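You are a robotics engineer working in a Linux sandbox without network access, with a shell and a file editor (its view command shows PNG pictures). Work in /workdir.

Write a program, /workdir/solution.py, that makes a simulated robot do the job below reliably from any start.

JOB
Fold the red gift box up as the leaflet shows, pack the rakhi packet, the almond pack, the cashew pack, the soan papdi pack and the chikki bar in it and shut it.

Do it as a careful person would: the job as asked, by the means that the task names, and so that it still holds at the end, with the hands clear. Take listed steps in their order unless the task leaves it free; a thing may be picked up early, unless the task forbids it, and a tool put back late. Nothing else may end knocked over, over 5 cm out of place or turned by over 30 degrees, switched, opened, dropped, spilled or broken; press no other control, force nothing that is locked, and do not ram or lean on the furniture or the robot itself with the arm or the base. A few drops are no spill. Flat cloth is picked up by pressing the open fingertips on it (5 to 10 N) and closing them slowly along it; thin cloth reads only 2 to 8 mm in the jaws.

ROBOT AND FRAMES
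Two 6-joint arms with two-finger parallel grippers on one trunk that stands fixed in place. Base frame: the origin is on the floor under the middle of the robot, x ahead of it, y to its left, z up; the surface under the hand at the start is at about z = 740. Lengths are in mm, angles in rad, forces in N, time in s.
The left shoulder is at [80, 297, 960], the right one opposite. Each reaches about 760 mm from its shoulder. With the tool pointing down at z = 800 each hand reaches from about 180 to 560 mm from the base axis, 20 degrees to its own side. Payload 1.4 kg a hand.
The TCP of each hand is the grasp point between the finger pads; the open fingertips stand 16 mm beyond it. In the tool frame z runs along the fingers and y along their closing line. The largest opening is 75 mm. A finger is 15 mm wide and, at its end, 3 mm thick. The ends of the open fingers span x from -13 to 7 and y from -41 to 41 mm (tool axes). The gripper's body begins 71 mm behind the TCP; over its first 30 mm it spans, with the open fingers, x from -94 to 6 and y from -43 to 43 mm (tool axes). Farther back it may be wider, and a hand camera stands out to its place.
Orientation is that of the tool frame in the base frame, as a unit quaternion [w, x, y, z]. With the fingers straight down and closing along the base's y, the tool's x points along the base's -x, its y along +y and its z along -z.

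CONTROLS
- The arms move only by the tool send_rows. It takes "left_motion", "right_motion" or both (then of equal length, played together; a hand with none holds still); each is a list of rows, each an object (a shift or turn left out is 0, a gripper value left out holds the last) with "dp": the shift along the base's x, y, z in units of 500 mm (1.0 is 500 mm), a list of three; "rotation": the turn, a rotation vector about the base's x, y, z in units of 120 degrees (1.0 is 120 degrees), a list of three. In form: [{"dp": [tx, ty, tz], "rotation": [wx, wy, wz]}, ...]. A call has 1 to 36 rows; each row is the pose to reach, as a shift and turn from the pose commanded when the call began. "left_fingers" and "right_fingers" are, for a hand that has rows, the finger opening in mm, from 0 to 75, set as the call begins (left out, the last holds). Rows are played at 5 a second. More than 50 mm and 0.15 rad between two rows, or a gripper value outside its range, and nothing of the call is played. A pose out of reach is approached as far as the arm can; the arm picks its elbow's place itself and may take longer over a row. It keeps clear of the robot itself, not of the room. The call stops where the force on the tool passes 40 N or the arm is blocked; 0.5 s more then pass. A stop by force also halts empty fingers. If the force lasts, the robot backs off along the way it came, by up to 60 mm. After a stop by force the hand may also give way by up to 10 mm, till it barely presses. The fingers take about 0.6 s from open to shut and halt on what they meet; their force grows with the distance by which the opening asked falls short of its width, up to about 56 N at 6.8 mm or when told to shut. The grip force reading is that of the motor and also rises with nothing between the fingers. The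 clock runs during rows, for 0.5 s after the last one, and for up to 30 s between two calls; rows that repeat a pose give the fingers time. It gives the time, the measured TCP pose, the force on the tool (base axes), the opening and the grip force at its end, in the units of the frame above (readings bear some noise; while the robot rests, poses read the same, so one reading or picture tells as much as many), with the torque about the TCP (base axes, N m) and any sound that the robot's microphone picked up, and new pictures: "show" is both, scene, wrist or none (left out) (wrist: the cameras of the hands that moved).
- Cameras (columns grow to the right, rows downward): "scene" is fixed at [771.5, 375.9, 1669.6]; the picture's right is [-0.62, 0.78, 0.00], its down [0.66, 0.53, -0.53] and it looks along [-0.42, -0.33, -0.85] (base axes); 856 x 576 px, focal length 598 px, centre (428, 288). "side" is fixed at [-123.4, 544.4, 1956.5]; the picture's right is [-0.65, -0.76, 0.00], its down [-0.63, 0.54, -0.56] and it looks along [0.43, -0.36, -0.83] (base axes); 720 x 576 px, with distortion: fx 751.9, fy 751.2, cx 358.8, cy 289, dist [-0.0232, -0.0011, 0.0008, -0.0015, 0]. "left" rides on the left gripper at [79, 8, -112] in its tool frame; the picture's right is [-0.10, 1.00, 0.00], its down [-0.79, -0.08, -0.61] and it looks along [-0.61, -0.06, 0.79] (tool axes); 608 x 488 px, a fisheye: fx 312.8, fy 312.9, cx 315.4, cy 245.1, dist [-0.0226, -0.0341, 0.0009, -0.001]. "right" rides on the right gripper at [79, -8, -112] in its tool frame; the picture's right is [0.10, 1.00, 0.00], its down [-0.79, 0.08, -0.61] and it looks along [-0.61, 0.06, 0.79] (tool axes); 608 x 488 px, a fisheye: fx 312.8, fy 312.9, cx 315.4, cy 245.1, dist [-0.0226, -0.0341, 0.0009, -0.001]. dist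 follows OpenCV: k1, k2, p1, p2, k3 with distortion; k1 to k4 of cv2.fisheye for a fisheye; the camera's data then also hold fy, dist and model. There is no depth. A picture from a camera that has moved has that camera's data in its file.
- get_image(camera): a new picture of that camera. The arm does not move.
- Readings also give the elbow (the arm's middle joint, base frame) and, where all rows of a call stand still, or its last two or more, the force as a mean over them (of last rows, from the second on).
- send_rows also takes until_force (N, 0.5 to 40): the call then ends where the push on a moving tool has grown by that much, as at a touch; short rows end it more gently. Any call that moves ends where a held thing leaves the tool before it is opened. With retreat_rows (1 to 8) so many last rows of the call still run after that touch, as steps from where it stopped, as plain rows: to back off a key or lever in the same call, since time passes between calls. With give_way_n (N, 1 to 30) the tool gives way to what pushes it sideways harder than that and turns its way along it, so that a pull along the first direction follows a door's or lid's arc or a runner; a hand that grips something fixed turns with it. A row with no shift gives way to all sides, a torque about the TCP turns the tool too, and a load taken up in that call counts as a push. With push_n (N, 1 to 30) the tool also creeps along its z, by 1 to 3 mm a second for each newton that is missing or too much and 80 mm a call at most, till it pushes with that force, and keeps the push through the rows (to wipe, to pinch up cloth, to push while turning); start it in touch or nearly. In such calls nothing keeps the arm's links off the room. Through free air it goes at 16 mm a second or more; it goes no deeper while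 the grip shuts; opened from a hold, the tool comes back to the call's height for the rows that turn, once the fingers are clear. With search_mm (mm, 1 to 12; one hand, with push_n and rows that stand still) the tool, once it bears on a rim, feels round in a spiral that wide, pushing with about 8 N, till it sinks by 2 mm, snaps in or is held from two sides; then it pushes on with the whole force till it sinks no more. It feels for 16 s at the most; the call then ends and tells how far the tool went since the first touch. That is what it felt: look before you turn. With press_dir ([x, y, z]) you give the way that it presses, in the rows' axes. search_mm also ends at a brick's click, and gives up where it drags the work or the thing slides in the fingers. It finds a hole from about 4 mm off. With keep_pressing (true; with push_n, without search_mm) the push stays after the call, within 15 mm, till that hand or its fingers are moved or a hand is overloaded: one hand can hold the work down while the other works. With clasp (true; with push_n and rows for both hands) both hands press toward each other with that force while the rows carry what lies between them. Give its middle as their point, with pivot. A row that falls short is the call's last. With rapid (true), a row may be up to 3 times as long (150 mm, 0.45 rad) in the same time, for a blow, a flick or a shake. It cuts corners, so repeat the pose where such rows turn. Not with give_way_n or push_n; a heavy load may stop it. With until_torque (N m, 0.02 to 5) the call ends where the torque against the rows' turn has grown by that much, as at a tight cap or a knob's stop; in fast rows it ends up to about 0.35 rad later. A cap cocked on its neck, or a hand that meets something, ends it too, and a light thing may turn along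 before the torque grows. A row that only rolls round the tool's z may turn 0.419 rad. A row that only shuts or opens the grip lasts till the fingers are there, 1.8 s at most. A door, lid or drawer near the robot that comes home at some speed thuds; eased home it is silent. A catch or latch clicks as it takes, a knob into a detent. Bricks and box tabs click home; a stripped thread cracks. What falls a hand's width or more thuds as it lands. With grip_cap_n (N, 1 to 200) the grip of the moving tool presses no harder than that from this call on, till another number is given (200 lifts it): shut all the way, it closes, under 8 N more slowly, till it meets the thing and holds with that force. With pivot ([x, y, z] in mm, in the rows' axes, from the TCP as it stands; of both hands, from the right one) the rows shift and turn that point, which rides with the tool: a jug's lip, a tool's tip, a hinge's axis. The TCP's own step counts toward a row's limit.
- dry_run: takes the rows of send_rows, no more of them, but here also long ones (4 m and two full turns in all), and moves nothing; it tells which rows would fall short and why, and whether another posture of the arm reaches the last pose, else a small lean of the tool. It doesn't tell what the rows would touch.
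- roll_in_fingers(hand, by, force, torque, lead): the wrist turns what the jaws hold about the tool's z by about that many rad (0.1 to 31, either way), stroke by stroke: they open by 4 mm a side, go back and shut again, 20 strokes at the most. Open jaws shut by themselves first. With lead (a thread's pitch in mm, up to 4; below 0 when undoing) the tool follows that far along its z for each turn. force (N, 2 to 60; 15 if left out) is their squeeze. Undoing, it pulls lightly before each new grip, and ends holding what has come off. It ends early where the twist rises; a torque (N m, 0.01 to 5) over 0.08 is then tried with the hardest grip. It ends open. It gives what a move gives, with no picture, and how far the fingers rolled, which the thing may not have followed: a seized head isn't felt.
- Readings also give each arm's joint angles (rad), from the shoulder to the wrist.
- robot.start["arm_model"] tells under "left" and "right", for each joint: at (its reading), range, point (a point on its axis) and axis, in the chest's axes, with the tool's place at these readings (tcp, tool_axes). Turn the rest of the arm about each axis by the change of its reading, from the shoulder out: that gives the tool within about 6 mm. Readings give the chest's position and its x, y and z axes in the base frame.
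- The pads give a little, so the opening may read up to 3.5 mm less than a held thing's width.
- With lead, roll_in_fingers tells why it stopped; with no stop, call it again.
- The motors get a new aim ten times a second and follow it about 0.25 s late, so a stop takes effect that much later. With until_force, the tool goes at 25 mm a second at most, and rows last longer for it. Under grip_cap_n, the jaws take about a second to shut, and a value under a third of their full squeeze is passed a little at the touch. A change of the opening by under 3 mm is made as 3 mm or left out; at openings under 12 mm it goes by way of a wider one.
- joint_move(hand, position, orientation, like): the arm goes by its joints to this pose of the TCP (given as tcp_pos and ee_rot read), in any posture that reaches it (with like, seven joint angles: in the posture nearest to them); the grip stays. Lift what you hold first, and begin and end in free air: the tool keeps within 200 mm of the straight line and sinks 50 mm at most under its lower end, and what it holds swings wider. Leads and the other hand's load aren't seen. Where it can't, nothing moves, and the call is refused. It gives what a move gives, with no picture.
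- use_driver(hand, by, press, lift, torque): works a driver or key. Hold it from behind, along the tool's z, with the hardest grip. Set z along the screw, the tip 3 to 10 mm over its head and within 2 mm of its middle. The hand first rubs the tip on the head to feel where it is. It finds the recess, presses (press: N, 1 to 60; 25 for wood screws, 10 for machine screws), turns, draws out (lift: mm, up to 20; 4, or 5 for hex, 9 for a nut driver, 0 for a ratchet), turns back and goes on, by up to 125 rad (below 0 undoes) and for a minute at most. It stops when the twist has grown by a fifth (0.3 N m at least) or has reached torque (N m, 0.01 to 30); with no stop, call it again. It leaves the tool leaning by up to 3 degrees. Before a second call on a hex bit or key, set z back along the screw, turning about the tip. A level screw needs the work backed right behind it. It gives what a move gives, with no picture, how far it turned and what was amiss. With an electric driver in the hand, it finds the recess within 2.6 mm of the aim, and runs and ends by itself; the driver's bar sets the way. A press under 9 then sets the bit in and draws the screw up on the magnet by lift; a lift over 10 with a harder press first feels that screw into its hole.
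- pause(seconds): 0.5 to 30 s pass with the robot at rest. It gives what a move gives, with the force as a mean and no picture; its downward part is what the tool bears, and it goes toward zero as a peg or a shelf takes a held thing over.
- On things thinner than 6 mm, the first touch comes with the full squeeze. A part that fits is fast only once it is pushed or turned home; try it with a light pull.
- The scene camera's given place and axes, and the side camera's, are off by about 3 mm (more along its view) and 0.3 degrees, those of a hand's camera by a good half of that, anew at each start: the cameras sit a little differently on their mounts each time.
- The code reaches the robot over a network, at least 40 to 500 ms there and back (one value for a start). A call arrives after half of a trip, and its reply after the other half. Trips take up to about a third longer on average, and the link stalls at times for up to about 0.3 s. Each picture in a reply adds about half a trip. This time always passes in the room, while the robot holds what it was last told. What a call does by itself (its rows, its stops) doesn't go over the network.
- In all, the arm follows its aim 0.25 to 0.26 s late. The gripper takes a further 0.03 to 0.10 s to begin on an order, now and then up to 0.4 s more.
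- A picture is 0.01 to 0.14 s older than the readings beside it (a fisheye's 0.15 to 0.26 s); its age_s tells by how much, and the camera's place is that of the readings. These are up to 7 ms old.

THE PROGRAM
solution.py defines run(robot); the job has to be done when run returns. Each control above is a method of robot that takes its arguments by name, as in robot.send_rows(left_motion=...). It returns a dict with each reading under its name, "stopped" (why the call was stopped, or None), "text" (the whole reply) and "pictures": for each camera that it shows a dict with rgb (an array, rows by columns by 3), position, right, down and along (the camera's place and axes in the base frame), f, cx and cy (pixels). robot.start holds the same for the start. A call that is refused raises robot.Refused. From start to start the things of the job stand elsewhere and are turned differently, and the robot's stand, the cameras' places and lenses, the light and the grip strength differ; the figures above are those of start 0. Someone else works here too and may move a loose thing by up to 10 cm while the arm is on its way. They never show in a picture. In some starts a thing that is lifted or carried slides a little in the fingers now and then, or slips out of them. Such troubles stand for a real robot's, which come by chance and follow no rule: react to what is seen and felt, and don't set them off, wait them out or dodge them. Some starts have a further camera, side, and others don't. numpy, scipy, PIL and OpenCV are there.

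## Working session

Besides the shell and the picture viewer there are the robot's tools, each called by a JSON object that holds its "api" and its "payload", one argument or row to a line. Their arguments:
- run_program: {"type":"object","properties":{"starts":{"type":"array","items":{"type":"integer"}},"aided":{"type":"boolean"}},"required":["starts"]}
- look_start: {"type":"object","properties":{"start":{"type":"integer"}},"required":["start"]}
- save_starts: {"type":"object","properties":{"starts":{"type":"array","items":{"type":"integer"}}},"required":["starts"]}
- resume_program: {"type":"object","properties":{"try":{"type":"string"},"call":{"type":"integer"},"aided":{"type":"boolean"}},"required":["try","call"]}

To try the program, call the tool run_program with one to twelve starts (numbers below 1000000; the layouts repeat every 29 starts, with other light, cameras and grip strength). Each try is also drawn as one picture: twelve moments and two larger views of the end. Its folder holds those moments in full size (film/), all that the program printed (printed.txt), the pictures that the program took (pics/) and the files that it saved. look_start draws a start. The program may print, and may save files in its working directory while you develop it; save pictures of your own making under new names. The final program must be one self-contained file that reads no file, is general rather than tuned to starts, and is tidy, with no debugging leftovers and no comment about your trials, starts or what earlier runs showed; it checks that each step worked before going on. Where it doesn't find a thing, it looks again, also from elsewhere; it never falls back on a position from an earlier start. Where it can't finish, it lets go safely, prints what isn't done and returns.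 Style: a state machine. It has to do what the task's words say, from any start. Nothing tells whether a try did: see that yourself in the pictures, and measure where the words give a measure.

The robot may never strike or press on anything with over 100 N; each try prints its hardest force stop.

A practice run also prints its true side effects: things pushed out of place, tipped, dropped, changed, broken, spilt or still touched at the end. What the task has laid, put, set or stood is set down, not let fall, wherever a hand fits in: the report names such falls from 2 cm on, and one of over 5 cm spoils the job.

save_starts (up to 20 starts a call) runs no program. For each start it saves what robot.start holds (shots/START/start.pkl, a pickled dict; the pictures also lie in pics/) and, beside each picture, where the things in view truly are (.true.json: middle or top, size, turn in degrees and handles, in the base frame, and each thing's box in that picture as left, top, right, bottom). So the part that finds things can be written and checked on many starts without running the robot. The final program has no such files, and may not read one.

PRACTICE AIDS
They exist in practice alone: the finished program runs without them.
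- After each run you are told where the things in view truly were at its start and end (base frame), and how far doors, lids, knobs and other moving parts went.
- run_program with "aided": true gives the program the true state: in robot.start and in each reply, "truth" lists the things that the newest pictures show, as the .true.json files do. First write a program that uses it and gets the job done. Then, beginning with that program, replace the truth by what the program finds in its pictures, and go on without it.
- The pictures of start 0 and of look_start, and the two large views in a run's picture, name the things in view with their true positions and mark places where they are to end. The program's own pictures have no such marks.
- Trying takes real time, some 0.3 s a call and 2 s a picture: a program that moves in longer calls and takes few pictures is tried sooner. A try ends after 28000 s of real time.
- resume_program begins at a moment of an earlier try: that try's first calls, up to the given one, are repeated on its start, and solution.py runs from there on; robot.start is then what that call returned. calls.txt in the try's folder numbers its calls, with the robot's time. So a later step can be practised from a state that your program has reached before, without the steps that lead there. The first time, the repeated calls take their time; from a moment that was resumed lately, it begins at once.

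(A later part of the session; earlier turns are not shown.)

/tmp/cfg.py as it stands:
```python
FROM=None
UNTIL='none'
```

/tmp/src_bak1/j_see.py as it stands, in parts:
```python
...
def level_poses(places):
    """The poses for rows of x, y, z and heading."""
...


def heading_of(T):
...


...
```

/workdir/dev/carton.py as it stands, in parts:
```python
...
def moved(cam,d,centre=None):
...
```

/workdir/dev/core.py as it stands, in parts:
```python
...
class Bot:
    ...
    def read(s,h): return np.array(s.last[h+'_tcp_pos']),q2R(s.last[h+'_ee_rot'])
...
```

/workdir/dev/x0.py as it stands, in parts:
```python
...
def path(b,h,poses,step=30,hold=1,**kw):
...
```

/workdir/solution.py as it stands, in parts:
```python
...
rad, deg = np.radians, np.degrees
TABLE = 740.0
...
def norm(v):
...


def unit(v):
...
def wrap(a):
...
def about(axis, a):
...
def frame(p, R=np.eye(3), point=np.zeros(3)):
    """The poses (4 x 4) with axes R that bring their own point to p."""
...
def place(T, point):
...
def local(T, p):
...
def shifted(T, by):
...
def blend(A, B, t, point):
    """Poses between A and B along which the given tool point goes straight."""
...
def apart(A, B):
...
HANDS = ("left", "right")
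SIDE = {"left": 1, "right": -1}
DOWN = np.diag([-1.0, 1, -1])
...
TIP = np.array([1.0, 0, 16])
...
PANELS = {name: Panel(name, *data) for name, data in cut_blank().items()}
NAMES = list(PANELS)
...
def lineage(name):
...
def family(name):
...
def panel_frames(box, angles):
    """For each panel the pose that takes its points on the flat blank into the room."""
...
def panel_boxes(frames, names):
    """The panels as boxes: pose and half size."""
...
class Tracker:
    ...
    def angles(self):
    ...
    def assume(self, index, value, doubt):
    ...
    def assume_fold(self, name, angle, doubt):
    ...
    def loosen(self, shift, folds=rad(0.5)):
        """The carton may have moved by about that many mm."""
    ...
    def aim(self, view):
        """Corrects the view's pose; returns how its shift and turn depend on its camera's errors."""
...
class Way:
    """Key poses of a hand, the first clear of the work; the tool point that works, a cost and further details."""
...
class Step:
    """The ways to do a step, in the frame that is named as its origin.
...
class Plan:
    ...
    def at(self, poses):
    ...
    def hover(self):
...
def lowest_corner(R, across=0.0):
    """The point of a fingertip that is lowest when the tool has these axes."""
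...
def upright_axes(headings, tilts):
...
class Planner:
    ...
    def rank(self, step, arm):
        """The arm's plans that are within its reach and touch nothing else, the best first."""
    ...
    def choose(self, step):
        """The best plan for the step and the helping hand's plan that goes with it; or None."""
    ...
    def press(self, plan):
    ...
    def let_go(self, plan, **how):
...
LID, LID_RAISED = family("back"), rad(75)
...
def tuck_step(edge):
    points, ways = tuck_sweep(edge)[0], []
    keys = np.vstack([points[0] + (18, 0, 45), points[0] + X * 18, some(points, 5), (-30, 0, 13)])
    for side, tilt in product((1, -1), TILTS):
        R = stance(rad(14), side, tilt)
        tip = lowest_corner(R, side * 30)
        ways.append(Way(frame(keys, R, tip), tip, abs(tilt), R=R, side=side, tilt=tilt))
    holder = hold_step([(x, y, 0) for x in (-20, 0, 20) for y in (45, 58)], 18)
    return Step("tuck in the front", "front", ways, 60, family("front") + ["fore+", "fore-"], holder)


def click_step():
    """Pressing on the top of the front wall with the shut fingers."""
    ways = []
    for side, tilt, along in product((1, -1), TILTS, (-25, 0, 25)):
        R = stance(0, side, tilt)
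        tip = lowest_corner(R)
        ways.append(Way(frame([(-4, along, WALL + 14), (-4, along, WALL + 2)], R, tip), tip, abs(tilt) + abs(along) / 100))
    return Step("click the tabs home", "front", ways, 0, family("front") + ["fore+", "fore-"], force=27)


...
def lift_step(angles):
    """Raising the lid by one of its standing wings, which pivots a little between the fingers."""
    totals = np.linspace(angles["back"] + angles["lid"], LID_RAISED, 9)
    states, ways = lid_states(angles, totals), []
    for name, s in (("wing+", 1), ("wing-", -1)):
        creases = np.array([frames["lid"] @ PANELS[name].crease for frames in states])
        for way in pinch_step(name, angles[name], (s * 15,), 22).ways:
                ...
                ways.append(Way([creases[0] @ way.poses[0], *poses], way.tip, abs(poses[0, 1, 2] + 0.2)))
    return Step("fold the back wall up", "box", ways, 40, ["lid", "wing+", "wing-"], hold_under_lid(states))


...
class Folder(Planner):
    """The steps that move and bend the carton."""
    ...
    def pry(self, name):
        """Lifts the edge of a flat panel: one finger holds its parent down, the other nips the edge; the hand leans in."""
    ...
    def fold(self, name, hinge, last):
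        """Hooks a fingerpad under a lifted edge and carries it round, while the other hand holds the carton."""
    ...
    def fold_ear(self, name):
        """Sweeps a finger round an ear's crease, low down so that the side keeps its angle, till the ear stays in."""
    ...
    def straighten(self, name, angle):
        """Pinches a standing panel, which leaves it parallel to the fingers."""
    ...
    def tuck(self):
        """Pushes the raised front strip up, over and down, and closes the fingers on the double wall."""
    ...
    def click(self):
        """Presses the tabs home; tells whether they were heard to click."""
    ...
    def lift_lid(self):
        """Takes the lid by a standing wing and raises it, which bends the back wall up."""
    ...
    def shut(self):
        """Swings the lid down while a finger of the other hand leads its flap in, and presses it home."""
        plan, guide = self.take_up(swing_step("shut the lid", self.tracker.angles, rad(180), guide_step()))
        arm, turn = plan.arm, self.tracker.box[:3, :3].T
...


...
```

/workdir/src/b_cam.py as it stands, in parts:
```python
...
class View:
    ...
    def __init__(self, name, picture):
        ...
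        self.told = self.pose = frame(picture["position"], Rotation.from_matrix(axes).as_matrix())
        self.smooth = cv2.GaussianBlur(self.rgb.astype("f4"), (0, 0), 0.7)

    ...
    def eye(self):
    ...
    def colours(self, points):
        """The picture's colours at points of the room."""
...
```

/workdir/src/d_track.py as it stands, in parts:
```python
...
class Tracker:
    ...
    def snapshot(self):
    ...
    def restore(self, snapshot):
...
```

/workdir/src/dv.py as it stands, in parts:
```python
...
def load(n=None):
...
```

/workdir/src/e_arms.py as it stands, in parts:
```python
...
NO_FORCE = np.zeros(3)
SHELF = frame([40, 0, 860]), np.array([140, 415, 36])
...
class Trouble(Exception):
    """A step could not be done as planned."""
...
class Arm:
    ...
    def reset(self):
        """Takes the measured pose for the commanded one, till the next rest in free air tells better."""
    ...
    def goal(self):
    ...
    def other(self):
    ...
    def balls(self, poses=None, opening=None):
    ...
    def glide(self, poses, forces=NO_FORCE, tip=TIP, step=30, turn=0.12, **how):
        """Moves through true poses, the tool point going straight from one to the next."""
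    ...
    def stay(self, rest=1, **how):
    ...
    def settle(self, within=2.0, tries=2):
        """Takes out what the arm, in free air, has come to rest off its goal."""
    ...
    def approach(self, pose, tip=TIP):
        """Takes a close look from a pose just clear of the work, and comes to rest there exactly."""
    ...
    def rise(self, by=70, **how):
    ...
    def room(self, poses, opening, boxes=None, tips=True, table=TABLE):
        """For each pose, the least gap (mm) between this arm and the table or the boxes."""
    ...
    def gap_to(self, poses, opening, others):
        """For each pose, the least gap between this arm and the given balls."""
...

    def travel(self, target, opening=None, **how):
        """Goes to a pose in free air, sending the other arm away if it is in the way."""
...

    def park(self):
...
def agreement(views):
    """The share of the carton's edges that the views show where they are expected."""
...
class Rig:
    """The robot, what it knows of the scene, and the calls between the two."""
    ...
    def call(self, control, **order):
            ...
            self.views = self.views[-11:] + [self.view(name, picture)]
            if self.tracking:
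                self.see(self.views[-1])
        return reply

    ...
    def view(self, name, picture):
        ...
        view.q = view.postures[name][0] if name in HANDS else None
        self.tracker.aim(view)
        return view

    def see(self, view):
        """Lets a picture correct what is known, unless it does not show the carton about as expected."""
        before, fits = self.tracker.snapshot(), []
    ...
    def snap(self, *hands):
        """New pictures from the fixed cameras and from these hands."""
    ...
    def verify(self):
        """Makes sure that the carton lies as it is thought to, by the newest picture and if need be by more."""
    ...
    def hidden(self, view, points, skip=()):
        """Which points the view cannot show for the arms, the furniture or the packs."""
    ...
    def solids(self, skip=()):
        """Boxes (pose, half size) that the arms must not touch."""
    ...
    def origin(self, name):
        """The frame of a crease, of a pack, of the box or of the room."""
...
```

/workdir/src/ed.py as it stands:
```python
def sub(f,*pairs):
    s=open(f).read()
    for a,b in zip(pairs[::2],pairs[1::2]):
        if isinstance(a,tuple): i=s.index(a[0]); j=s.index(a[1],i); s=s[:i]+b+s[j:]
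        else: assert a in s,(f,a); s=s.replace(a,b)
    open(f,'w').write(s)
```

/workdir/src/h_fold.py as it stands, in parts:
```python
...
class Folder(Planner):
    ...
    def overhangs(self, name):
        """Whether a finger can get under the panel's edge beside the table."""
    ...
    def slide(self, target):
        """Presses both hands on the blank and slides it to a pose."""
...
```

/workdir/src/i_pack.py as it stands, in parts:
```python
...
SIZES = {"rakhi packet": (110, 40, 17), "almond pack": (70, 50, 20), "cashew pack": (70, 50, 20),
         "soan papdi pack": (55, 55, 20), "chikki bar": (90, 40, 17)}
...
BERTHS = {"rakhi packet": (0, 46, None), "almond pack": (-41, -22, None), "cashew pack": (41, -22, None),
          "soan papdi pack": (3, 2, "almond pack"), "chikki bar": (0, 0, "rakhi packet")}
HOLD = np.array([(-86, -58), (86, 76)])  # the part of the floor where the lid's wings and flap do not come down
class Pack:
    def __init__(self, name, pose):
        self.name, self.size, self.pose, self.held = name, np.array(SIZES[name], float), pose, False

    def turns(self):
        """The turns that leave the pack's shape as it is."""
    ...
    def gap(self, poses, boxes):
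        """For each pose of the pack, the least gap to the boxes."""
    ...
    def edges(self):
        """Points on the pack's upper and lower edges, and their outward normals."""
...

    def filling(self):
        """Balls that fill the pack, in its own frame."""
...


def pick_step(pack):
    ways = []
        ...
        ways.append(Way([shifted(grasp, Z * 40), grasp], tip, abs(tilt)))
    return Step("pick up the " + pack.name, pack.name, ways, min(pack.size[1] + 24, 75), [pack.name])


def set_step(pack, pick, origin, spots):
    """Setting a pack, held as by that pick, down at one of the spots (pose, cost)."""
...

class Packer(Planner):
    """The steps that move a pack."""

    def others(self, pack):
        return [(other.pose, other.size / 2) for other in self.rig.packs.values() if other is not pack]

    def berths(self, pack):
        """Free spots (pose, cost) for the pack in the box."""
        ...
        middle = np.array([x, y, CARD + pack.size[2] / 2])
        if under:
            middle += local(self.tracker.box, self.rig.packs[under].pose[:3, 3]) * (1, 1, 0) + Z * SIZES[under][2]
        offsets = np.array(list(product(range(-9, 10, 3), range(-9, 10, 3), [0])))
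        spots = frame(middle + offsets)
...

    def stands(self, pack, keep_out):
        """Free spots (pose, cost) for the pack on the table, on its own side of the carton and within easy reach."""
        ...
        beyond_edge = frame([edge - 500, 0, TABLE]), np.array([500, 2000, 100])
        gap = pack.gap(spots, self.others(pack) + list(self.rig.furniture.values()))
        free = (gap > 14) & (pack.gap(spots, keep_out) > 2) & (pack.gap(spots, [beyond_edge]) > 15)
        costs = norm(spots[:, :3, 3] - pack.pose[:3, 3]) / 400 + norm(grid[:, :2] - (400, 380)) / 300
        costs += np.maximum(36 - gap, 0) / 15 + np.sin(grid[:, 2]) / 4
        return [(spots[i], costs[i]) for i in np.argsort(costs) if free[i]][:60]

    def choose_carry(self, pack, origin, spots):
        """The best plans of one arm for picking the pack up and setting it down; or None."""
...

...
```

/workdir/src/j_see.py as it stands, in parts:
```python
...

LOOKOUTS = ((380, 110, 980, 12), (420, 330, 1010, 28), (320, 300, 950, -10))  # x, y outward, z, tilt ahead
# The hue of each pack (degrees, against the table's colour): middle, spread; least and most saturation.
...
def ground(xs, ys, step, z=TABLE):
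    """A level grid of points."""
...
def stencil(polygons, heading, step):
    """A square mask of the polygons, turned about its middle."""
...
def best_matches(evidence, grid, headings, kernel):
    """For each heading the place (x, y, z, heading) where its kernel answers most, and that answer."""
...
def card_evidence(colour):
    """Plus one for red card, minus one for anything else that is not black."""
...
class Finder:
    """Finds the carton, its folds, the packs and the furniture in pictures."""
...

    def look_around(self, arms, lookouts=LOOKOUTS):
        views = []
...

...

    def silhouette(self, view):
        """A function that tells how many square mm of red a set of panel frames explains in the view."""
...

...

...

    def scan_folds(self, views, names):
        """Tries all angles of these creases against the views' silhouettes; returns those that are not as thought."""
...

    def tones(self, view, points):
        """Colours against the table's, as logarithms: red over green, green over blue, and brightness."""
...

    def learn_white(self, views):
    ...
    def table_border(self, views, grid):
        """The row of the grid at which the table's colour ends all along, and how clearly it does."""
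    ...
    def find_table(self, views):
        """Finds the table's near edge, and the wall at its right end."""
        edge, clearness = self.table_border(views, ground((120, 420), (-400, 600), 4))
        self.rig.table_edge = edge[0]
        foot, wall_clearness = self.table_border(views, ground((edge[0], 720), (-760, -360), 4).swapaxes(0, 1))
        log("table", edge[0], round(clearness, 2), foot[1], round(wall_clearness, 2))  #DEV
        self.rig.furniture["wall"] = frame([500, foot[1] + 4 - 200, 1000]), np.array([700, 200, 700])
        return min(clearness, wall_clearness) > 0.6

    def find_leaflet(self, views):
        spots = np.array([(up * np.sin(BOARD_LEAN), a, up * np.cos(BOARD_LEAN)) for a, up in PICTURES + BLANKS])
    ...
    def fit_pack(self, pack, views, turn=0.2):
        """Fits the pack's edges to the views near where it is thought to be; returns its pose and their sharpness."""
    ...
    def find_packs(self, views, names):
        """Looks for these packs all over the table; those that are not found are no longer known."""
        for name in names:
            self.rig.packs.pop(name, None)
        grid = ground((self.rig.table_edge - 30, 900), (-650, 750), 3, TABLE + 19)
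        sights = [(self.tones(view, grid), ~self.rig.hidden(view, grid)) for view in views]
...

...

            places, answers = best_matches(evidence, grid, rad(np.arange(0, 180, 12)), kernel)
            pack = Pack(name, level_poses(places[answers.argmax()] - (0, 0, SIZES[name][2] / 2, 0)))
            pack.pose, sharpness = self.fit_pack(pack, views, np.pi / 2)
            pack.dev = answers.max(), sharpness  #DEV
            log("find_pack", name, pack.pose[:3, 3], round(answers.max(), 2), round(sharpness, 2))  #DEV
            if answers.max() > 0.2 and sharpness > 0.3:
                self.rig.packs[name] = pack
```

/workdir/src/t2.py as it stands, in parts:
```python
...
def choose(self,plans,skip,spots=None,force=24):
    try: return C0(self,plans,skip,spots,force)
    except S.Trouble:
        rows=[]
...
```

```bash
cd /workdir/src && python3 - <<'E'
from ed import sub
sub('i_pack.py',
'''        self.name, self.size, self.pose, self.held = name, np.array(SIZES[name], float), pose, False
''','''        self.name, self.size, self.pose = name, np.array(SIZES[name], float), pose
        self.seat = None  # its pose in the box's frame, once it is packed

    @property
    def box(self):
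        return self.pose, self.size / 2
''',
('    def filling(self)','def pick_step'),'''    def filling(self, pose):
        """Balls (x, y, z, radius) that fill the pack in that pose."""
        inner = self.size / 2 - 8
        centres = place(pose, np.array(list(product(np.linspace(-1, 1, 5), (-1, 1), [0]))) * inner)
        return np.c_[centres, np.full(len(centres), 11)]


''',
"def pick_step(pack):","def pick_step(pack, play):","min(pack.size[1] + 24, 75)","min(pack.size[1] + play, 75)",
'''class Packer(Planner):
    """The steps that move a pack."""
''','''def draw_step(pack, moves):
    """Pressing on a pack and sliding it by one of the moves (shift, cost)."""
    ways = []
    for R, (move, cost) in product(upright_axes(np.arange(-80, 81, 16), [-10, -25, -38, -46, -53]), moves):
        tip, top = lowest_corner(R), pack.pose[:3, 3] + Z * pack.size[2] / 2 + 7 * unit(move)
        poses = frame([top + Z * 35, top, top + move, top + move + Z * 35], R, tip)
        ways.append(Way(np.linalg.inv(pack.pose) @ poses, tip, cost + R[2, 2]))
    return Step("draw the " + pack.name + " nearer", pack.name, ways, 14, [pack.name], force=6)


class Packer(Planner):
    """The steps that move a pack."""

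    def __init__(self, rig, finder):
        super().__init__(rig)
        self.finder = finder
''',
"[(other.pose, other.size / 2) for other in","[other.box for other in",
('        if under:','        offsets = '),'''        if under in self.rig.packs and self.rig.packs[under].seat is not None:
            middle += self.rig.packs[under].seat[:3, 3] * (1, 1, 0) + Z * SIZES[under][2]
        elif under:
            middle[:2] = BERTHS[under][:2]
''',
('    def stands(','        gap = pack.gap(spots, self.others'),'''    def remoteness(self, pack, points):
        """How awkward the points are for the hand on the pack's side of the carton."""
        side = np.sign(pack.pose[1, 3] - self.tracker.box[1, 3] - 1e-3)
        return norm(points[:, :2] - (420, 380 * side)) / 300

    def stands(self, pack, keep_out):
        """Free spots (pose, cost) for the pack on the table, within easy reach."""
        grid = product(range(290, 620, 20), range(-650, 700, 20), [TABLE + pack.size[2] / 2], rad([0, 45, 90, 135]))
        spots = level_poses(np.array(list(grid)))
        spots = spots[self.remoteness(pack, spots[:, :3, 3]) < 1.1]
        beyond_edge = frame([self.rig.table_edge - 500, 0, TABLE]), np.array([500, 2000, 100])
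''',
('        costs = norm(spots[:, :3, 3] - pack','        return [(spots[i], costs[i]) for i in np.argsort(costs) if free'),'''        costs = norm(spots[:, :3, 3] - pack.pose[:3, 3]) / 400 + self.remoteness(pack, spots[:, :3, 3])
        costs += np.maximum(36 - gap, 0) / 15 + abs(spots[:, 1, 0]) / 4
''')
s=open('i_pack.py').read(); s=s[:s.index('    def choose_carry')]+'''    def draws(self, pack):
        """Free ways (shift, cost) along which the pack can slide."""
        moves = np.array([length * about(Z, a)[0] for length in (50, 85, 120) for a in rad(np.arange(0, 360, 20))])
        poses = shifted(pack.pose, moves[:, None] * np.linspace(0.25, 1, 6)[:, None])
        gaps = pack.gap(poses, self.rig.solids([pack.name]) + panel_boxes(self.tracker.frames(), NAMES[1:]))
        ends = poses[:, -1, :3, 3]
        costs = 4 * self.remoteness(pack, ends) + np.maximum(25 - gaps[:, -1], 0) / 10
        free = (gaps.min(1) > 9) & (ends[:, 0] > self.rig.table_edge + 60)
        return [(moves[i], costs[i]) for i in np.argsort(costs) if free[i]][:10]

    def choose_carry(self, pack, origin, spots):
        """The best plans of one arm for picking the pack up and setting it down; or None."""
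        for play in (24, 11) if spots else ():
            pairs = [(pick, plan) for arm in self.arms for pick in self.rank(pick_step(pack, play), arm)[:10]
                     for plan in self.rank(set_step(pack, pick, origin, spots), arm)[:1]]
            if pairs:
                return max(pairs, key=lambda pair: pair[0].score + pair[1].score)
        return None

    def reach_for(self, pack, plan):
        """Goes over the pack and has a close look; tells whether it still lies as the plan takes it to."""
        arm, planned = plan.arm, pack.pose
        if arm.gap_to(plan.at(plan.poses), plan.opening, arm.other.balls()).min() < 30:
            arm.other.park()
        arm.travel(plan.hover(), plan.opening, rest=1, look=True)
        self.rig.verify()
        if not self.finder.confirm(pack, self.rig.views[-1:]):
            raise Trouble(f"the {pack.name} is not where it was")
        pack.pose = min(pack.pose @ pack.turns(), key=lambda pose: apart(pose, planned)[1])
        note("seen", pack.name, arm, plan.tip)  #DEV
        if (np.array(apart(pack.pose, planned)) > (9, 0.14)).any():
            return False
        arm.glide(plan.hover(), tip=plan.tip)
        arm.settle()
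        return True

    def check_grip(self, arm, pack):
        if abs(arm.opening - pack.size[1]) > 7 or arm.squeeze < 3:
            raise Trouble(f"the {pack.name} is not in the fingers")

    def carry(self, pack, pick, plan):
        """Picks the pack up and sets it down as planned, unless it has been moved."""
        arm = pick.arm
        note(pick.step.title, "", pick); note(plan.step.title, "", plan)  #DEV
        if not self.reach_for(pack, pick):
            return
        arm.glide(pick.at(pick.poses[1]), tip=pick.tip, step=12, rest=0)
        arm.stay(5, fingers=0, cap=15)
        note("grip", pack.name, arm, pick.tip)  #DEV
        self.check_grip(arm, pack)
        pack.seat, arm.held, arm.grasp = None, pack, np.linalg.inv(pick.poses[1])
        arm.rise(40)
        self.check_grip(arm, pack)
        arm.travel(plan.hover())
        arm.approach(plan.hover(), plan.tip)
        self.check_grip(arm, pack)
        held(self, arm, pack)  #DEV
        down = plan.at(plan.poses[1])
        arm.glide(shifted(down, Z * 22), tip=plan.tip, step=14)
        arm.settle(1.5)
        arm.glide([down, down], [NO_FORCE, -Z * 2], plan.tip, step=8)
        note("down", "box", arm, plan.tip)  #DEV
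        self.check_grip(arm, pack)
        arm.held, pack.pose = None, plan.at(plan.spot)
        arm.stay(2, fingers=plan.opening)
        arm.glide(shifted(plan.hover(), Z * 10), tip=plan.tip, step=18, look=True)
        self.finder.confirm(pack, self.rig.views[-1:])
        seat = np.linalg.inv(self.tracker.box) @ pack.pose
        corners = place(seat, pack.edges()[0])[:, :2]
        if plan.step.origin == "box" and ((corners > HOLD[0] - 3) & (corners < HOLD[1] + 3)).all():
            pack.seat = seat
        placed(self, pack, plan)  #DEV

    def draw(self, pack):
        """Slides a pack that the fingers cannot take where it lies."""
        moves = self.draws(pack)
        pair = moves and self.choose(draw_step(pack, moves))
        if not pair:
            raise Trouble(f"the {pack.name} is out of reach")
        plan = pair[0]
        note(plan.step.title, "", plan)  #DEV
        if self.reach_for(pack, plan):
            self.press(plan)
            move = plan.at(plan.poses[2])[:3, 3] - plan.at(plan.poses[1])[:3, 3]
            push = (0.45 * unit(move) - Z) * plan.step.force
            plan.arm.glide(plan.at(plan.poses[1:3]), push, plan.tip, step=10)
            note("drawn", pack.name, plan.arm, plan.tip)  #DEV
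            pack.pose = shifted(pack.pose, move)
            self.let_go(plan, rest=1, look=True)
            self.finder.find_packs(self.rig.views[-1:] + self.rig.snap(), [pack.name])

    def put_aside(self, pack, keep_out):
        """Brings the pack to a free spot on the table, or else a neighbour that leaves the fingers no room."""
        crowd = [other for other in self.rig.packs.values() if other.seat is None and pack.gap(pack.pose, [other.box]) < 25]
        for mover in sorted(crowd, key=lambda other: other is not pack):
            pair = self.choose_carry(mover, "room", self.stands(mover, keep_out + [pack.box] * (mover is not pack)))
            if pair:
                return self.carry(mover, *pair)
        return self.draw(pack)


'''
open('i_pack.py','w').write(s)
sub('e_arms.py','''            if self.tracking:
                self.see(self.views[-1])
''','''            if self.tracking:
                self.see(self.views[-1])
''','''        self.tracker.aim(view)
        seen(self, view)''','''        self.tracker.aim(view)
        for pack in self.packs.values():
            if pack.seat is not None:
                pack.pose = self.tracker.box @ pack.seat
        seen(self, view)''')
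sub('j_see.py',
('    def look_around','    def silhouette'),'''    def look_around(self, lookouts):
        views = []
        for arm, (x, y, z, tilt) in product(self.rig.arms, lookouts):
            arm.travel(frame([x, y * SIDE[arm.hand], z], DOWN @ about(Y, -rad(tilt))), 75, rest=1, look=True)
            views.append(self.rig.views[-1])
        return views + self.rig.snap()

    def refit(self, views):
        for view in sorted(views, key=lambda view: view.name in HANDS):
            self.rig.see(view)
        return agreement(views)

    def find_carton(self, views):
        """Looks for the carton, folded as it is thought to be, all over the table."""
        grid, before = ground((100, 900), (-700, 700), 6), self.tracker.snapshot()
        evidence = sum(card_evidence(view.colours(grid)) * ~self.rig.hidden(view, grid) for view in views)
        frames = panel_frames(np.eye(4), self.tracker.angles)
        outlines = [place(T, PANELS[name].rim)[:, :2] for name, T in frames.items()]
        headings = rad(np.arange(0, 360, 4))
        places, answers = best_matches(evidence, grid, headings, lambda heading: stencil(outlines, heading, 6))
        fits = [(sum(view.found for view in views), before)] if self.rig.tracking else []
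        for _ in range(2):  # the blank's two ends look much alike
            x, y, _, heading = places[answers.argmax()]
            answers[abs(wrap(headings - heading)) < 0.8] = -np.inf
            self.tracker.restore(before)
            self.tracker.assume([0, 1, 2], [x, y, heading], [12, 12, 0.06])
            self.refit(views)
            fits.append((sum(view.found for view in views), self.tracker.snapshot()))
        log("find_carton", [f[0] for f in fits])  #DEV
        self.tracker.restore(max(fits, key=lambda fit: fit[0])[1])
        self.refit(views)

''',
'''    def tones(self''','''    def check_folds(self, views, names):
        """Corrects those of the creases that stand otherwise than thought; tells whether the views then agree."""
        changed = self.scan_folds(views, names)
        if changed:
            self.tracker.loosen(2)
            for name, angle in changed.items():
                self.tracker.assume_fold(name, angle, rad(6))
            self.refit(views)
        return agreement(views) > 0.66

    def tones(self''',
'''        edge, clearness = self.table_border(views, ground((120, 420), (-400, 600), 4))
        self.rig.table_edge = edge[0]
        foot, wall_clearness = self.table_border(views, ground((edge[0], 720), (-760, -360), 4).swapaxes(0, 1))
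        log("table", edge[0], round(clearness, 2), foot[1], round(wall_clearness, 2))  #DEV
        self.rig.furniture["wall"] = frame([500, foot[1] + 4 - 200, 1000]), np.array([700, 200, 700])
        return min(clearness, wall_clearness) > 0.6
''','''        edge, clearness = self.table_border(views, ground((120, 420), (-400, 600), 4))
        log("table", edge[0], round(clearness, 2))  #DEV
        self.rig.table_edge = edge[0] if clearness > 1.5 else SHELF[0][0, 3] + SHELF[1][0]  # else it is under the shelf
        foot, clearness = self.table_border(views, ground((self.rig.table_edge, 720), (-760, -380), 4).swapaxes(0, 1))
        log("wall", foot[1], round(clearness, 2))  #DEV
        if clearness > 0.6:
            self.rig.furniture["wall"] = frame([500, foot[1] - 192, 1000]), np.array([700, 200, 700])
''',
'''        """Looks for these packs all over the table; those that are not found are no longer known."""
        for name in names:
            self.rig.packs.pop(name, None)
''','''        """Looks for these packs all over the table; those that are not found are no longer known."""
        known = {name: self.rig.packs.pop(name, None) or Pack(name, None) for name in names}
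''',
'''            pack = Pack(name, level_poses(places[answers.argmax()] - (0, 0, SIZES[name][2] / 2, 0)))
''','''            pack = known[name]
            pack.seat, pack.pose = None, level_poses(places[answers.argmax()] - (0, 0, pack.size[2] / 2, 0))
''',
'''sharpness > 0.3:
                self.rig.packs[name] = pack
''','''sharpness > 0.36:
                self.rig.packs[name] = pack

    def confirm(self, pack, views):
        """Finds the pack where it is thought to be, or else anywhere; tells whether it was found."""
        for least, more in ((0.5, list), (0.44, self.rig.snap)):
            views = views + more()
            pose, sharpness = self.fit_pack(pack, views)
            log("  confirm", pack.name, pose[:3, 3] - pack.pose[:3, 3], round(sharpness, 2))  #DEV
            if sharpness > least:
                pack.pose = pose
                return True
        self.find_packs(views, [pack.name])
        return pack.name in self.rig.packs

    def check_packs(self, views):
        """Looks again for the loose packs whose places the views show empty."""
        loose = [pack for pack in self.rig.packs.values() if pack.seat is None]
        gone = [pack.name for pack in loose if 0 < self.fit_pack(pack, views)[1] < 0.33]
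        if gone:
            log("gone", gone)  #DEV
            self.find_packs(views, gone)
''',
"LOOKOUTS = ((380, 110, 980, 12), (420, 330, 1010, 28), (320, 300, 950, -10))  # x, y outward, z, tilt ahead",
'''# Two sets of places to look from: x, y outward, z and the tilt ahead.
LOOKOUTS = (((380, 110, 980, 12), (420, 330, 1010, 28), (320, 300, 950, -10)),
            ((340, 130, 950, -5), (430, 160, 1010, 30), (390, 330, 980, 10)))''')
sub('b_cam.py','''        self.smooth = ''','''        self.found = self.expected = 0  # points on the carton's edges
        self.smooth = ''')
sub('i_pack.py','''        if plan.step.origin == "box" and (''','''        if pack.name in self.rig.packs and plan.step.origin == "box" and (''')
E
cat > k_job.py <<'E'
from j_see import *  #DEV
# ---------------------------------------------------------------- the job


class State(Enum):
    SURVEY = auto()
    CLEAR = auto()
    CENTRE = auto()
    SIDES = auto()
    EARS = auto()
    FRONT = auto()
    LOCK = auto()
    FLAPS = auto()
    BACK = auto()
    PACK = auto()
    SHUT = auto()
    WITHDRAW = auto()
    RECOVER = auto()
    END = auto()


# The stages of the work in their order: what each achieves, and the creases that it may bend.
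STAGES = {
    State.SIDES: ("folding the sides up", family("side+") + family("side-")),
    State.EARS: ("folding the ears in", family("side+") + family("side-")),
    State.FRONT: ("folding the front wall", family("front")),
    State.LOCK: ("locking the front wall", family("front")),
    State.FLAPS: ("folding the wings and the flap", ["wing+", "wing-", "flap"]),
    State.BACK: ("folding the back wall", LID),
    State.PACK: ("packing", []),
    State.SHUT: ("shutting the lid", ["back", "lid"]),
}
HOME_SHIFTS = ((0, 0), (-8, 25), (8, -20), (-14, -10))


class GiveUp(Exception):
    """A step has failed too often."""


class Job:
    """The state machine. Each pass through a stage does one step; CLEAR and CENTRE make room before every step."""

    def __init__(self, robot):
        self.rig = Rig(robot)
        self.tracker, self.finder = self.rig.tracker, Finder(self.rig)
        self.folder, self.packer = Folder(self.rig), Packer(self.rig, self.finder)
        self.stage, self.tries, self.lost = State.SIDES, Counter(), set()
        self.leeway, self.home_number = 8, 0

    def run(self, state=State.SURVEY):
        while state is not State.END:
            try:
                state = passing(self, state)  #DEV
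                state = getattr(self, state.name.lower())()
            except OutOfReach as trouble:
                log("OUT OF REACH", trouble)  #DEV
                self.home_number += self.off_home() < 8
                self.leeway, state = 8, State.CLEAR
            except (Trouble, self.rig.robot.Refused) as trouble:
                log("TROUBLE", trouble)  #DEV
                print("Trouble:", trouble)
                state = State.RECOVER
            except GiveUp as reason:
                log("GIVE UP", reason)  #DEV
                print("Giving up:", reason)
                state = State.WITHDRAW

    def attempt(self, what, limit):
        self.tries[what] += 1
        if self.tries[what] > limit:
            raise GiveUp(f"could not {what}")

    def advance(self):
        self.stage = State(self.stage.value + 1)
        return self.stage if self.stage is State.WITHDRAW else State.CLEAR

    def angle(self, name):
        return deg(self.tracker.angles[name])

    def far_first(self, names):
        return sorted(names, key=lambda name: -place(self.tracker.box, PANELS[name].middle)[0])

    def inspect(self, *creases):
        """Checks the result of a step in the hand's last picture and those of the fixed cameras."""
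        views = self.rig.views[-1:] + self.rig.snap()
        if not self.finder.check_folds(views, creases):
            raise Trouble("the carton does not look as expected")
        self.finder.check_packs(views)
        return State.CLEAR

    def home(self):
        """Where both hands reach all of the blank, its near edges well on the table or well over the table's edge."""
        edge, way = self.rig.table_edge, np.sign(-self.tracker.box[1, 1])
        x = max(edge + 170, 385) if edge < 255 else max(min(edge + 112, 410), edge + 65)
        dx, dy = HOME_SHIFTS[self.home_number % len(HOME_SHIFTS)]
        return level_poses(np.array([x + dx, way * (80 + dy), TABLE, np.pi * (way > 0)]))

    def off_home(self):
        distance, turn = apart(self.tracker.box, self.home())
        return max(distance, 190 * turn)

    def keep_out(self):
        """Boxes that cover the carton's way home, and the room that the hands need round it there."""
        front = -241 if self.stage.value <= State.FRONT.value else -130
        boxes = [(self.home() @ frame([0, (front + 373) / 2, 0]), np.array([200, (373 - front) / 2, 100]))]
        for box in blend(self.tracker.box, self.home(), np.linspace(0, 1, 6), np.zeros(3)):
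            boxes += [(T, half + 14) for T, half in panel_boxes(panel_frames(box, self.tracker.angles), NAMES)]
        return boxes

    def unpacked(self):
        return [name for name in SIZES if name not in self.rig.packs or self.rig.packs[name].seat is None]

    def look_everywhere(self):
        self.tries["look"] += 1
        return self.finder.look_around(LOOKOUTS[self.tries["look"] % 2 == 0])

    def survey(self):
        self.attempt("find the box", 3)
        views = self.rig.views[-4:] + self.look_everywhere()
        self.finder.find_carton(views)
        if agreement(views) < 0.66 or sum(view.found for view in views) < 200:
            return State.SURVEY
        self.rig.tracking = True
        self.finder.find_leaflet(views)
        self.finder.learn_white(views)
        self.finder.find_table(views)
        self.finder.find_packs(views, list(SIZES))
        return State.CLEAR

    def clear(self):
        """Finds the packs that have gone missing, and moves those aside that lie in the way."""
        missing = [name for name in SIZES if name not in self.rig.packs and self.tries["find " + name] < 4]
        if missing:
            self.tries.update("find " + name for name in missing)
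            self.finder.find_packs(self.look_everywhere(), missing)
            return State.CLEAR
        keep_out = self.keep_out()
        packs = [pack for pack in self.rig.packs.values() if pack.seat is None and pack.gap(pack.pose, keep_out) < 0.01]
        if not packs:
            return State.CENTRE
        pack = min(packs, key=lambda pack: (self.tries[f"move the {pack.name} aside"], -abs(pack.pose[1, 3])))
        self.attempt(f"move the {pack.name} aside", 8)
        self.packer.put_aside(pack, [(T, half + 8) for T, half in keep_out])
        return State.CLEAR

    def centre(self):
        """Slides the carton to where the hands can work on it."""
        if self.off_home() < self.leeway:
            self.leeway = 28
            return self.stage
        self.attempt("slide the carton within reach", 16)
        self.leeway = 8 + self.tries["slide the carton within reach"] / 2
        distance, turn = apart(self.tracker.box, self.home())
        walled = min(self.angle("side+"), self.angle("side-")) > 55
        for part in np.array([1, 0.6, 0.3]) / max(distance / 130, turn / rad(28), 1):
            target = blend(self.tracker.box, self.home(), np.array([part]), np.zeros(3))[0]
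            try:
                (self.folder.drag if walled else self.folder.slide)(target)
                return self.inspect()
            except OutOfReach:
                continue
        self.home_number += 1
        return State.CLEAR

    def lifted(self, name, hinge):
        return self.folder.edge(name, hinge)[2] > 4.5 or self.folder.overhangs(name)

    def bend(self, name, hinge, last):
        """Pries a panel's edge off the table or, if it is clear of it, carries it round the hinge to that angle."""
        if self.lifted(name, hinge):
            self.attempt(f"fold the {hinge}", 5)
            self.folder.fold(name, hinge, rad(last))
            return self.inspect(*family(hinge))
        self.attempt(f"pry up the {name}", 6)
        self.folder.pry(name)
        self.rig.verify()
        return State.CLEAR

    def sides(self):
        if not self.lifted("inner", "front"):  # the hand has no room for this once the sides stand
            return self.bend("inner", "front", 80)
        for name in self.far_first(["side+", "side-"]):
            if self.angle(name) < 70:
                return self.bend(name, name, 163)
        return self.advance()

    def ears(self):
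        sides = self.far_first(["side+", "side-"])
        for side in sides:
            for name in family(side)[1:]:
                if self.angle(name) < 70:
                    self.attempt(f"fold the ear {name}", 4)
                    self.folder.fold_ear(name)
                    return self.inspect(name)
        for side in sides:
            if abs(self.angle(side) - 90) > 2.5 + 3 * self.tries[f"straighten the {side}"]:
                self.attempt(f"straighten the {side}", 4)
                self.folder.straighten(side, rad(91))
                self.rig.verify()
                return State.CLEAR
        return self.advance()

    def tucked(self):
        return min(self.angle("front"), (self.angle("top") + self.angle("inner")) / 2) > 72

    def front(self):
        if self.tucked():
            return self.advance()
        if self.angle("front") < 20:
            return self.bend("inner", "front", 80)
        self.attempt("tuck in the front", 4)
        self.folder.tuck()
        return self.inspect("front", "top", "inner")

    def lock(self):
        if not self.tucked():
            self.stage, self.rig.clicks = State.FRONT, 0
            return State.CLEAR
        if self.rig.clicks >= 2:
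            return self.advance()
        self.attempt("click the tabs home", 4)
        self.folder.click()
        return self.inspect("front", "top", "inner")

    def flaps(self):
        for name in self.far_first(["wing+", "wing-"]):
            if self.angle(name) < 80:
                return self.bend(name, name, 171)
        if self.angle("flap") < 72:  # creased any further, the flap would not bear on the front wall and hold the lid
            return self.bend("flap", "flap", 142 + 3 * self.tries["fold the flap"])
        return self.advance()

    def back(self):
        if self.angle("back") + self.angle("lid") > 8:
            return self.advance()
        self.attempt("fold the back wall up", 4)
        self.folder.lift_lid()
        return self.inspect("back")

    def pack(self):
        for name in self.unpacked():
            if name in self.rig.packs and self.tries["pack " + name] < 8:
                self.tries["pack " + name] += 1
                pack = self.rig.packs[name]
                pair = self.packer.choose_carry(pack, "box", self.packer.berths(pack))
                if pair:
                    self.packer.carry(pack, *pair)
                else:
                    self.packer.put_aside(pack, [(T, half + 8) for T, half in self.keep_out()])
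                return State.CLEAR
        return self.advance()

    def shut(self):
        if self.angle("back") + self.angle("lid") > 174:
            return self.advance()
        self.attempt("shut the lid", 4)
        self.folder.shut()
        for arm in self.rig.arms:
            arm.park()
        self.rig.snap("left")
        return self.inspect("back", "lid", "back", "lid")

    def recover(self):
        """Frees the hands, and finds the carton, its folds and the packs anew."""
        self.attempt("recover", 14)
        for arm in self.rig.arms:
            arm.release()
        if not self.rig.tracking:
            return State.SURVEY
        self.tracker.loosen(3, rad(2))
        views = self.look_everywhere()
        if agreement(views) < 0.75:
            self.finder.find_carton(views)
        if not self.finder.check_folds(views, STAGES[self.stage][1] * 2):
            return State.RECOVER
        self.finder.find_packs(views, self.unpacked())
        return State.CLEAR

    def withdraw(self):
        for arm in self.rig.arms:
            try:
                arm.release()
                arm.park()
            except (Trouble, self.rig.robot.Refused) as trouble:
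                print("Trouble:", trouble)
        undone = [what for stage, (what, _) in STAGES.items() if stage.value >= self.stage.value and what != "packing"]
        undone += ["packing the " + name for name in self.unpacked()]
        print("Not done: " + ", ".join(undone) if undone else "The box is folded, packed and shut.")
        return State.END


#FIN def run(robot):
#FIN     Job(robot).run()
E
python3 - <<'E'
from ed import sub
sub('e_arms.py','''    def travel(self''','''    def release(self):
        """Stops pushing, sets down or lets go what the fingers hold, and lifts the hand clear."""
        if self.held and self.squeeze > 3 and self.opening > self.held.size[1] - 7:
            drop = np.linspace(0, self.held.pose[2, 3] - self.held.size[2] / 2 - TABLE + 8, 20)
            self.rig.play({self: list(shifted(self.sent, -Z * drop[:, None]))}, until_force=5)
            self.reset()
        width, self.held = self.opening + 12 * (self.squeeze > 2.5 and self.opening > 1), None
        self.glide(self.pose if self.push.any() else self.goal, rest=2, fingers=width)
        if self.goal[2, 3] < TABLE + 110:
            self.glide(shifted(self.goal, Z * (TABLE + 120 - self.goal[2, 3])), step=15)

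    def travel(self''')
sub('k_job.py',"self.stage, self.tries, self.lost = State.SIDES, Counter(), set()","self.stage, self.tries = State.SIDES, Counter()")
E
cat > x_dev.py <<'E'
import pickle,time,os,io
np.set_printoptions(precision=1,suppress=True,linewidth=220,legacy='1.25')
RIG=None; N=[0]
TN={'front':'front wall','top':'wall top','inner':'inner wall','back':'back wall','lid':'lid','flap':'lid flap'}
for s_,w_ in(('+','right'),('-','left')): TN.update({'side'+s_:w_+' side','fore'+s_:w_+' front ear','aft'+s_:w_+' back ear','wing'+s_:w_+' lid wing'})
def log(*a):
    with open('out.txt','a') as f: print(N[0],*a,file=f)
def truth(r): return {x['name'].replace('red gift box ',''):x for x in (r['truth']['things'] if isinstance(r['truth'],dict) else r['truth'])} if 'truth' in r else {}
def tang(r): t=truth(r); return {k:t[v]['now'] for k,v in TN.items() if v in t and 'now' in t[v]}
def astr(A): return ' '.join(f'{k}={v:.0f}' for k,v in A.items() if abs(v)>1.5)
def tpose(t): return frame(t['centre'],about(Z,rad(t['yaw'])))
def perr(p):
    t=truth(RIG.reply).get(p.name); m=90 if p.size[0]==p.size[1] else 180
    return t and f"err {p.pose[:3,3]-t['centre']} {(deg(heading_of(p.pose))-t['yaw']+m/2)%m-m/2:.0f} tilt {t['tilt']}"
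def record(rig,order,r):
    N[0]+=1
    d={k:v for k,v in rig.reply.items() if k not in('pictures','arm_model')}
    d['pictures']={c:{**p,'rgb':cv2.imencode('.jpg',p['rgb'],[cv2.IMWRITE_JPEG_QUALITY,97,cv2.IMWRITE_JPEG_SAMPLING_FACTOR,cv2.IMWRITE_JPEG_SAMPLING_FACTOR_444])[1]} for c,p in (r.get('pictures') or {}).items()}
    d['n']=N[0]; d['tag']=''; d['kw']={k:v for k,v in order.items() if 'motion' not in k}
    if d['pictures']: d['state']=rig.tracker.snapshot(); d['packs']={k:(p.pose,p.size) for k,p in rig.packs.items()}; d['furniture']=dict(rig.furniture)
    with open('log.pkl','ab') as f: pickle.dump(d,f)
    for l in r.get('text','').split('\n'):
        if any(w in l.lower() for w in('click','thud','sound','crack','left the','slid')): log('HEARD',l[:150])
def seen(rig,view):
    A=tang(rig.reply); t=rig.tracker; b=truth(rig.reply).get('red gift box')
    if hasattr(view,'logged') or not rig.tracking: return
    view.logged=1
    bad=' '.join(f'{k}={deg(t.angles[k]):.0f}/{v:.0f}' for k,v in A.items() if abs(deg(t.angles[k])-v)>3.5)
    log('see',view.name,f'{view.found}/{view.expected}','LOW' if agreement([view])<.68 else '',b and (t.x[:2]-b['centre'][:2]),b and round(deg(wrap(t.x[2]-rad(b['yaw']))),1),bad)
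def held(packer,arm,pack):
    pose,sh=packer.finder.fit_pack(pack,RIG.views[-1:]); t=truth(RIG.reply).get(pack.name); R=arm.pose[:3,:3].T
    log('  held fit',R@(pose[:3,3]-pack.pose[:3,3]),round(sh,2),'true',t and R@(t['centre']-pack.pose[:3,3]),t and t['tilt'])
def placed(packer,pack,plan): log('PLACED',pack.name,pack.pose[:3,3],'off',pack.pose[:3,3]-plan.at(plan.spot)[:3,3],'seat',pack.seat is not None and pack.seat[:3,3],perr(pack))
def note(tag,name,a,b=None):
    r=RIG.reply
    if isinstance(a,Plan):
        f=lambda p:f"{p.arm.hand} score {p.score:.2f} at {local(RIG.tracker.box,p.at(p.poses[1])[:3,3]).round()} z {p.at(p.poses[1])[:3,2].round(2).tolist()} x {p.at(p.poses[1])[:3,0].round(1).tolist()}"
        log(f"t={r['time_s']:.0f}",tag.upper(),name,f(a),'' if b is None else f'| {f(b)} gap {b.gap:.0f}')
    else:
        H=RIG.origin(name) if b is not None else RIG.tracker.box; b=TIP if b is None else b
        bx=truth(r).get('red gift box',{})
        log(' ',tag,local(H,place(a.pose,b)),'aim',local(H,place(a.goal,b)),'w',a.opening,'g',a.squeeze,'F',(H[:3,:3].T@a.force).round(),astr({k:v for k,v in tang(r).items() if name in NAMES and k in family(name)+lineage(name) or name=='front' and k[:4] in('side','fore')}),bx.get('centre',''),bx.get('yaw',''),perr(RIG.packs[name]) if name in RIG.packs else '')
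class Pk(pickle.Pickler):
    def persistent_id(s,o):
        if o is RIG.robot: return 'robot'
        if o is RIG.views: return 'views'
        if isinstance(o,State): return 'S'+o.name
        if isinstance(o,type) and globals().get(o.__name__) is o and o.__module__==__name__: return 'C'+o.__name__
class Up(pickle.Unpickler):
    def persistent_load(s,i): return s.robot if i=='robot' else [] if i=='views' else State[i[1:]] if i[0]=='S' else globals()[i[1:]]
def passing(job,state):
    if state is State.CLEAR or state is State.RECOVER:
        RIG.reply={k:v for k,v in RIG.reply.items() if k!='pictures'}
        if not os.path.exists(f'ck_{N[0]}.pkl'):
            with open(f'ck_{N[0]}.pkl','wb') as f: Pk(f).dump((job,state))
            t=job.tracker; log('CK',job.stage.name,t.x[:2].round(),round(deg(wrap(t.x[2]))),astr({k:deg(v) for k,v in t.angles.items()}))
    if state is State.RECOVER and job.tries['recover']>=STOP_RECOVER: return State.WITHDRAW
    if state.name==UNTIL: return State.WITHDRAW
    return state
def run(robot):
    global RIG
    if FROM:
        with open(f'/workdir/runs/{FROM[0]}/ck_{FROM[1]}.pkl','rb') as f: u=Up(f); u.robot=robot; job,state=u.load()
        N[0]=int(FROM[1]); RIG=job.rig; STOP_RECOVER_=job.tries['recover']=0
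    else:
        job=Job(robot); RIG=job.rig; state=State.SURVEY; N[0]=-1; record(RIG,{},robot.start)
    job.run(state)
    log('END',job.stage.name,'t',RIG.reply['time_s'],dict(job.tries))
E
cat > b.sh <<'E'
#!/bin/bash
# ./b.sh UNTIL [run call]     (R = recoveries allowed)
cd /workdir/src; if [ -n "$2" ]; then echo "FROM=('$2','$3')"; ls ../runs/$2/ck_$3.pkl >&2; else echo "FROM=None"; fi > /tmp/cfg.py; echo "UNTIL='$1'; STOP_RECOVER=${R:-3}" >> /tmp/cfg.py; ./build.sh /tmp/cfg.py $X
E
./b.sh SIDES; python3 -m pyflakes ../solution.py 2>&1 | head
```

```text
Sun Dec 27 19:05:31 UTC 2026
python3.13: No module named pyflakes
```

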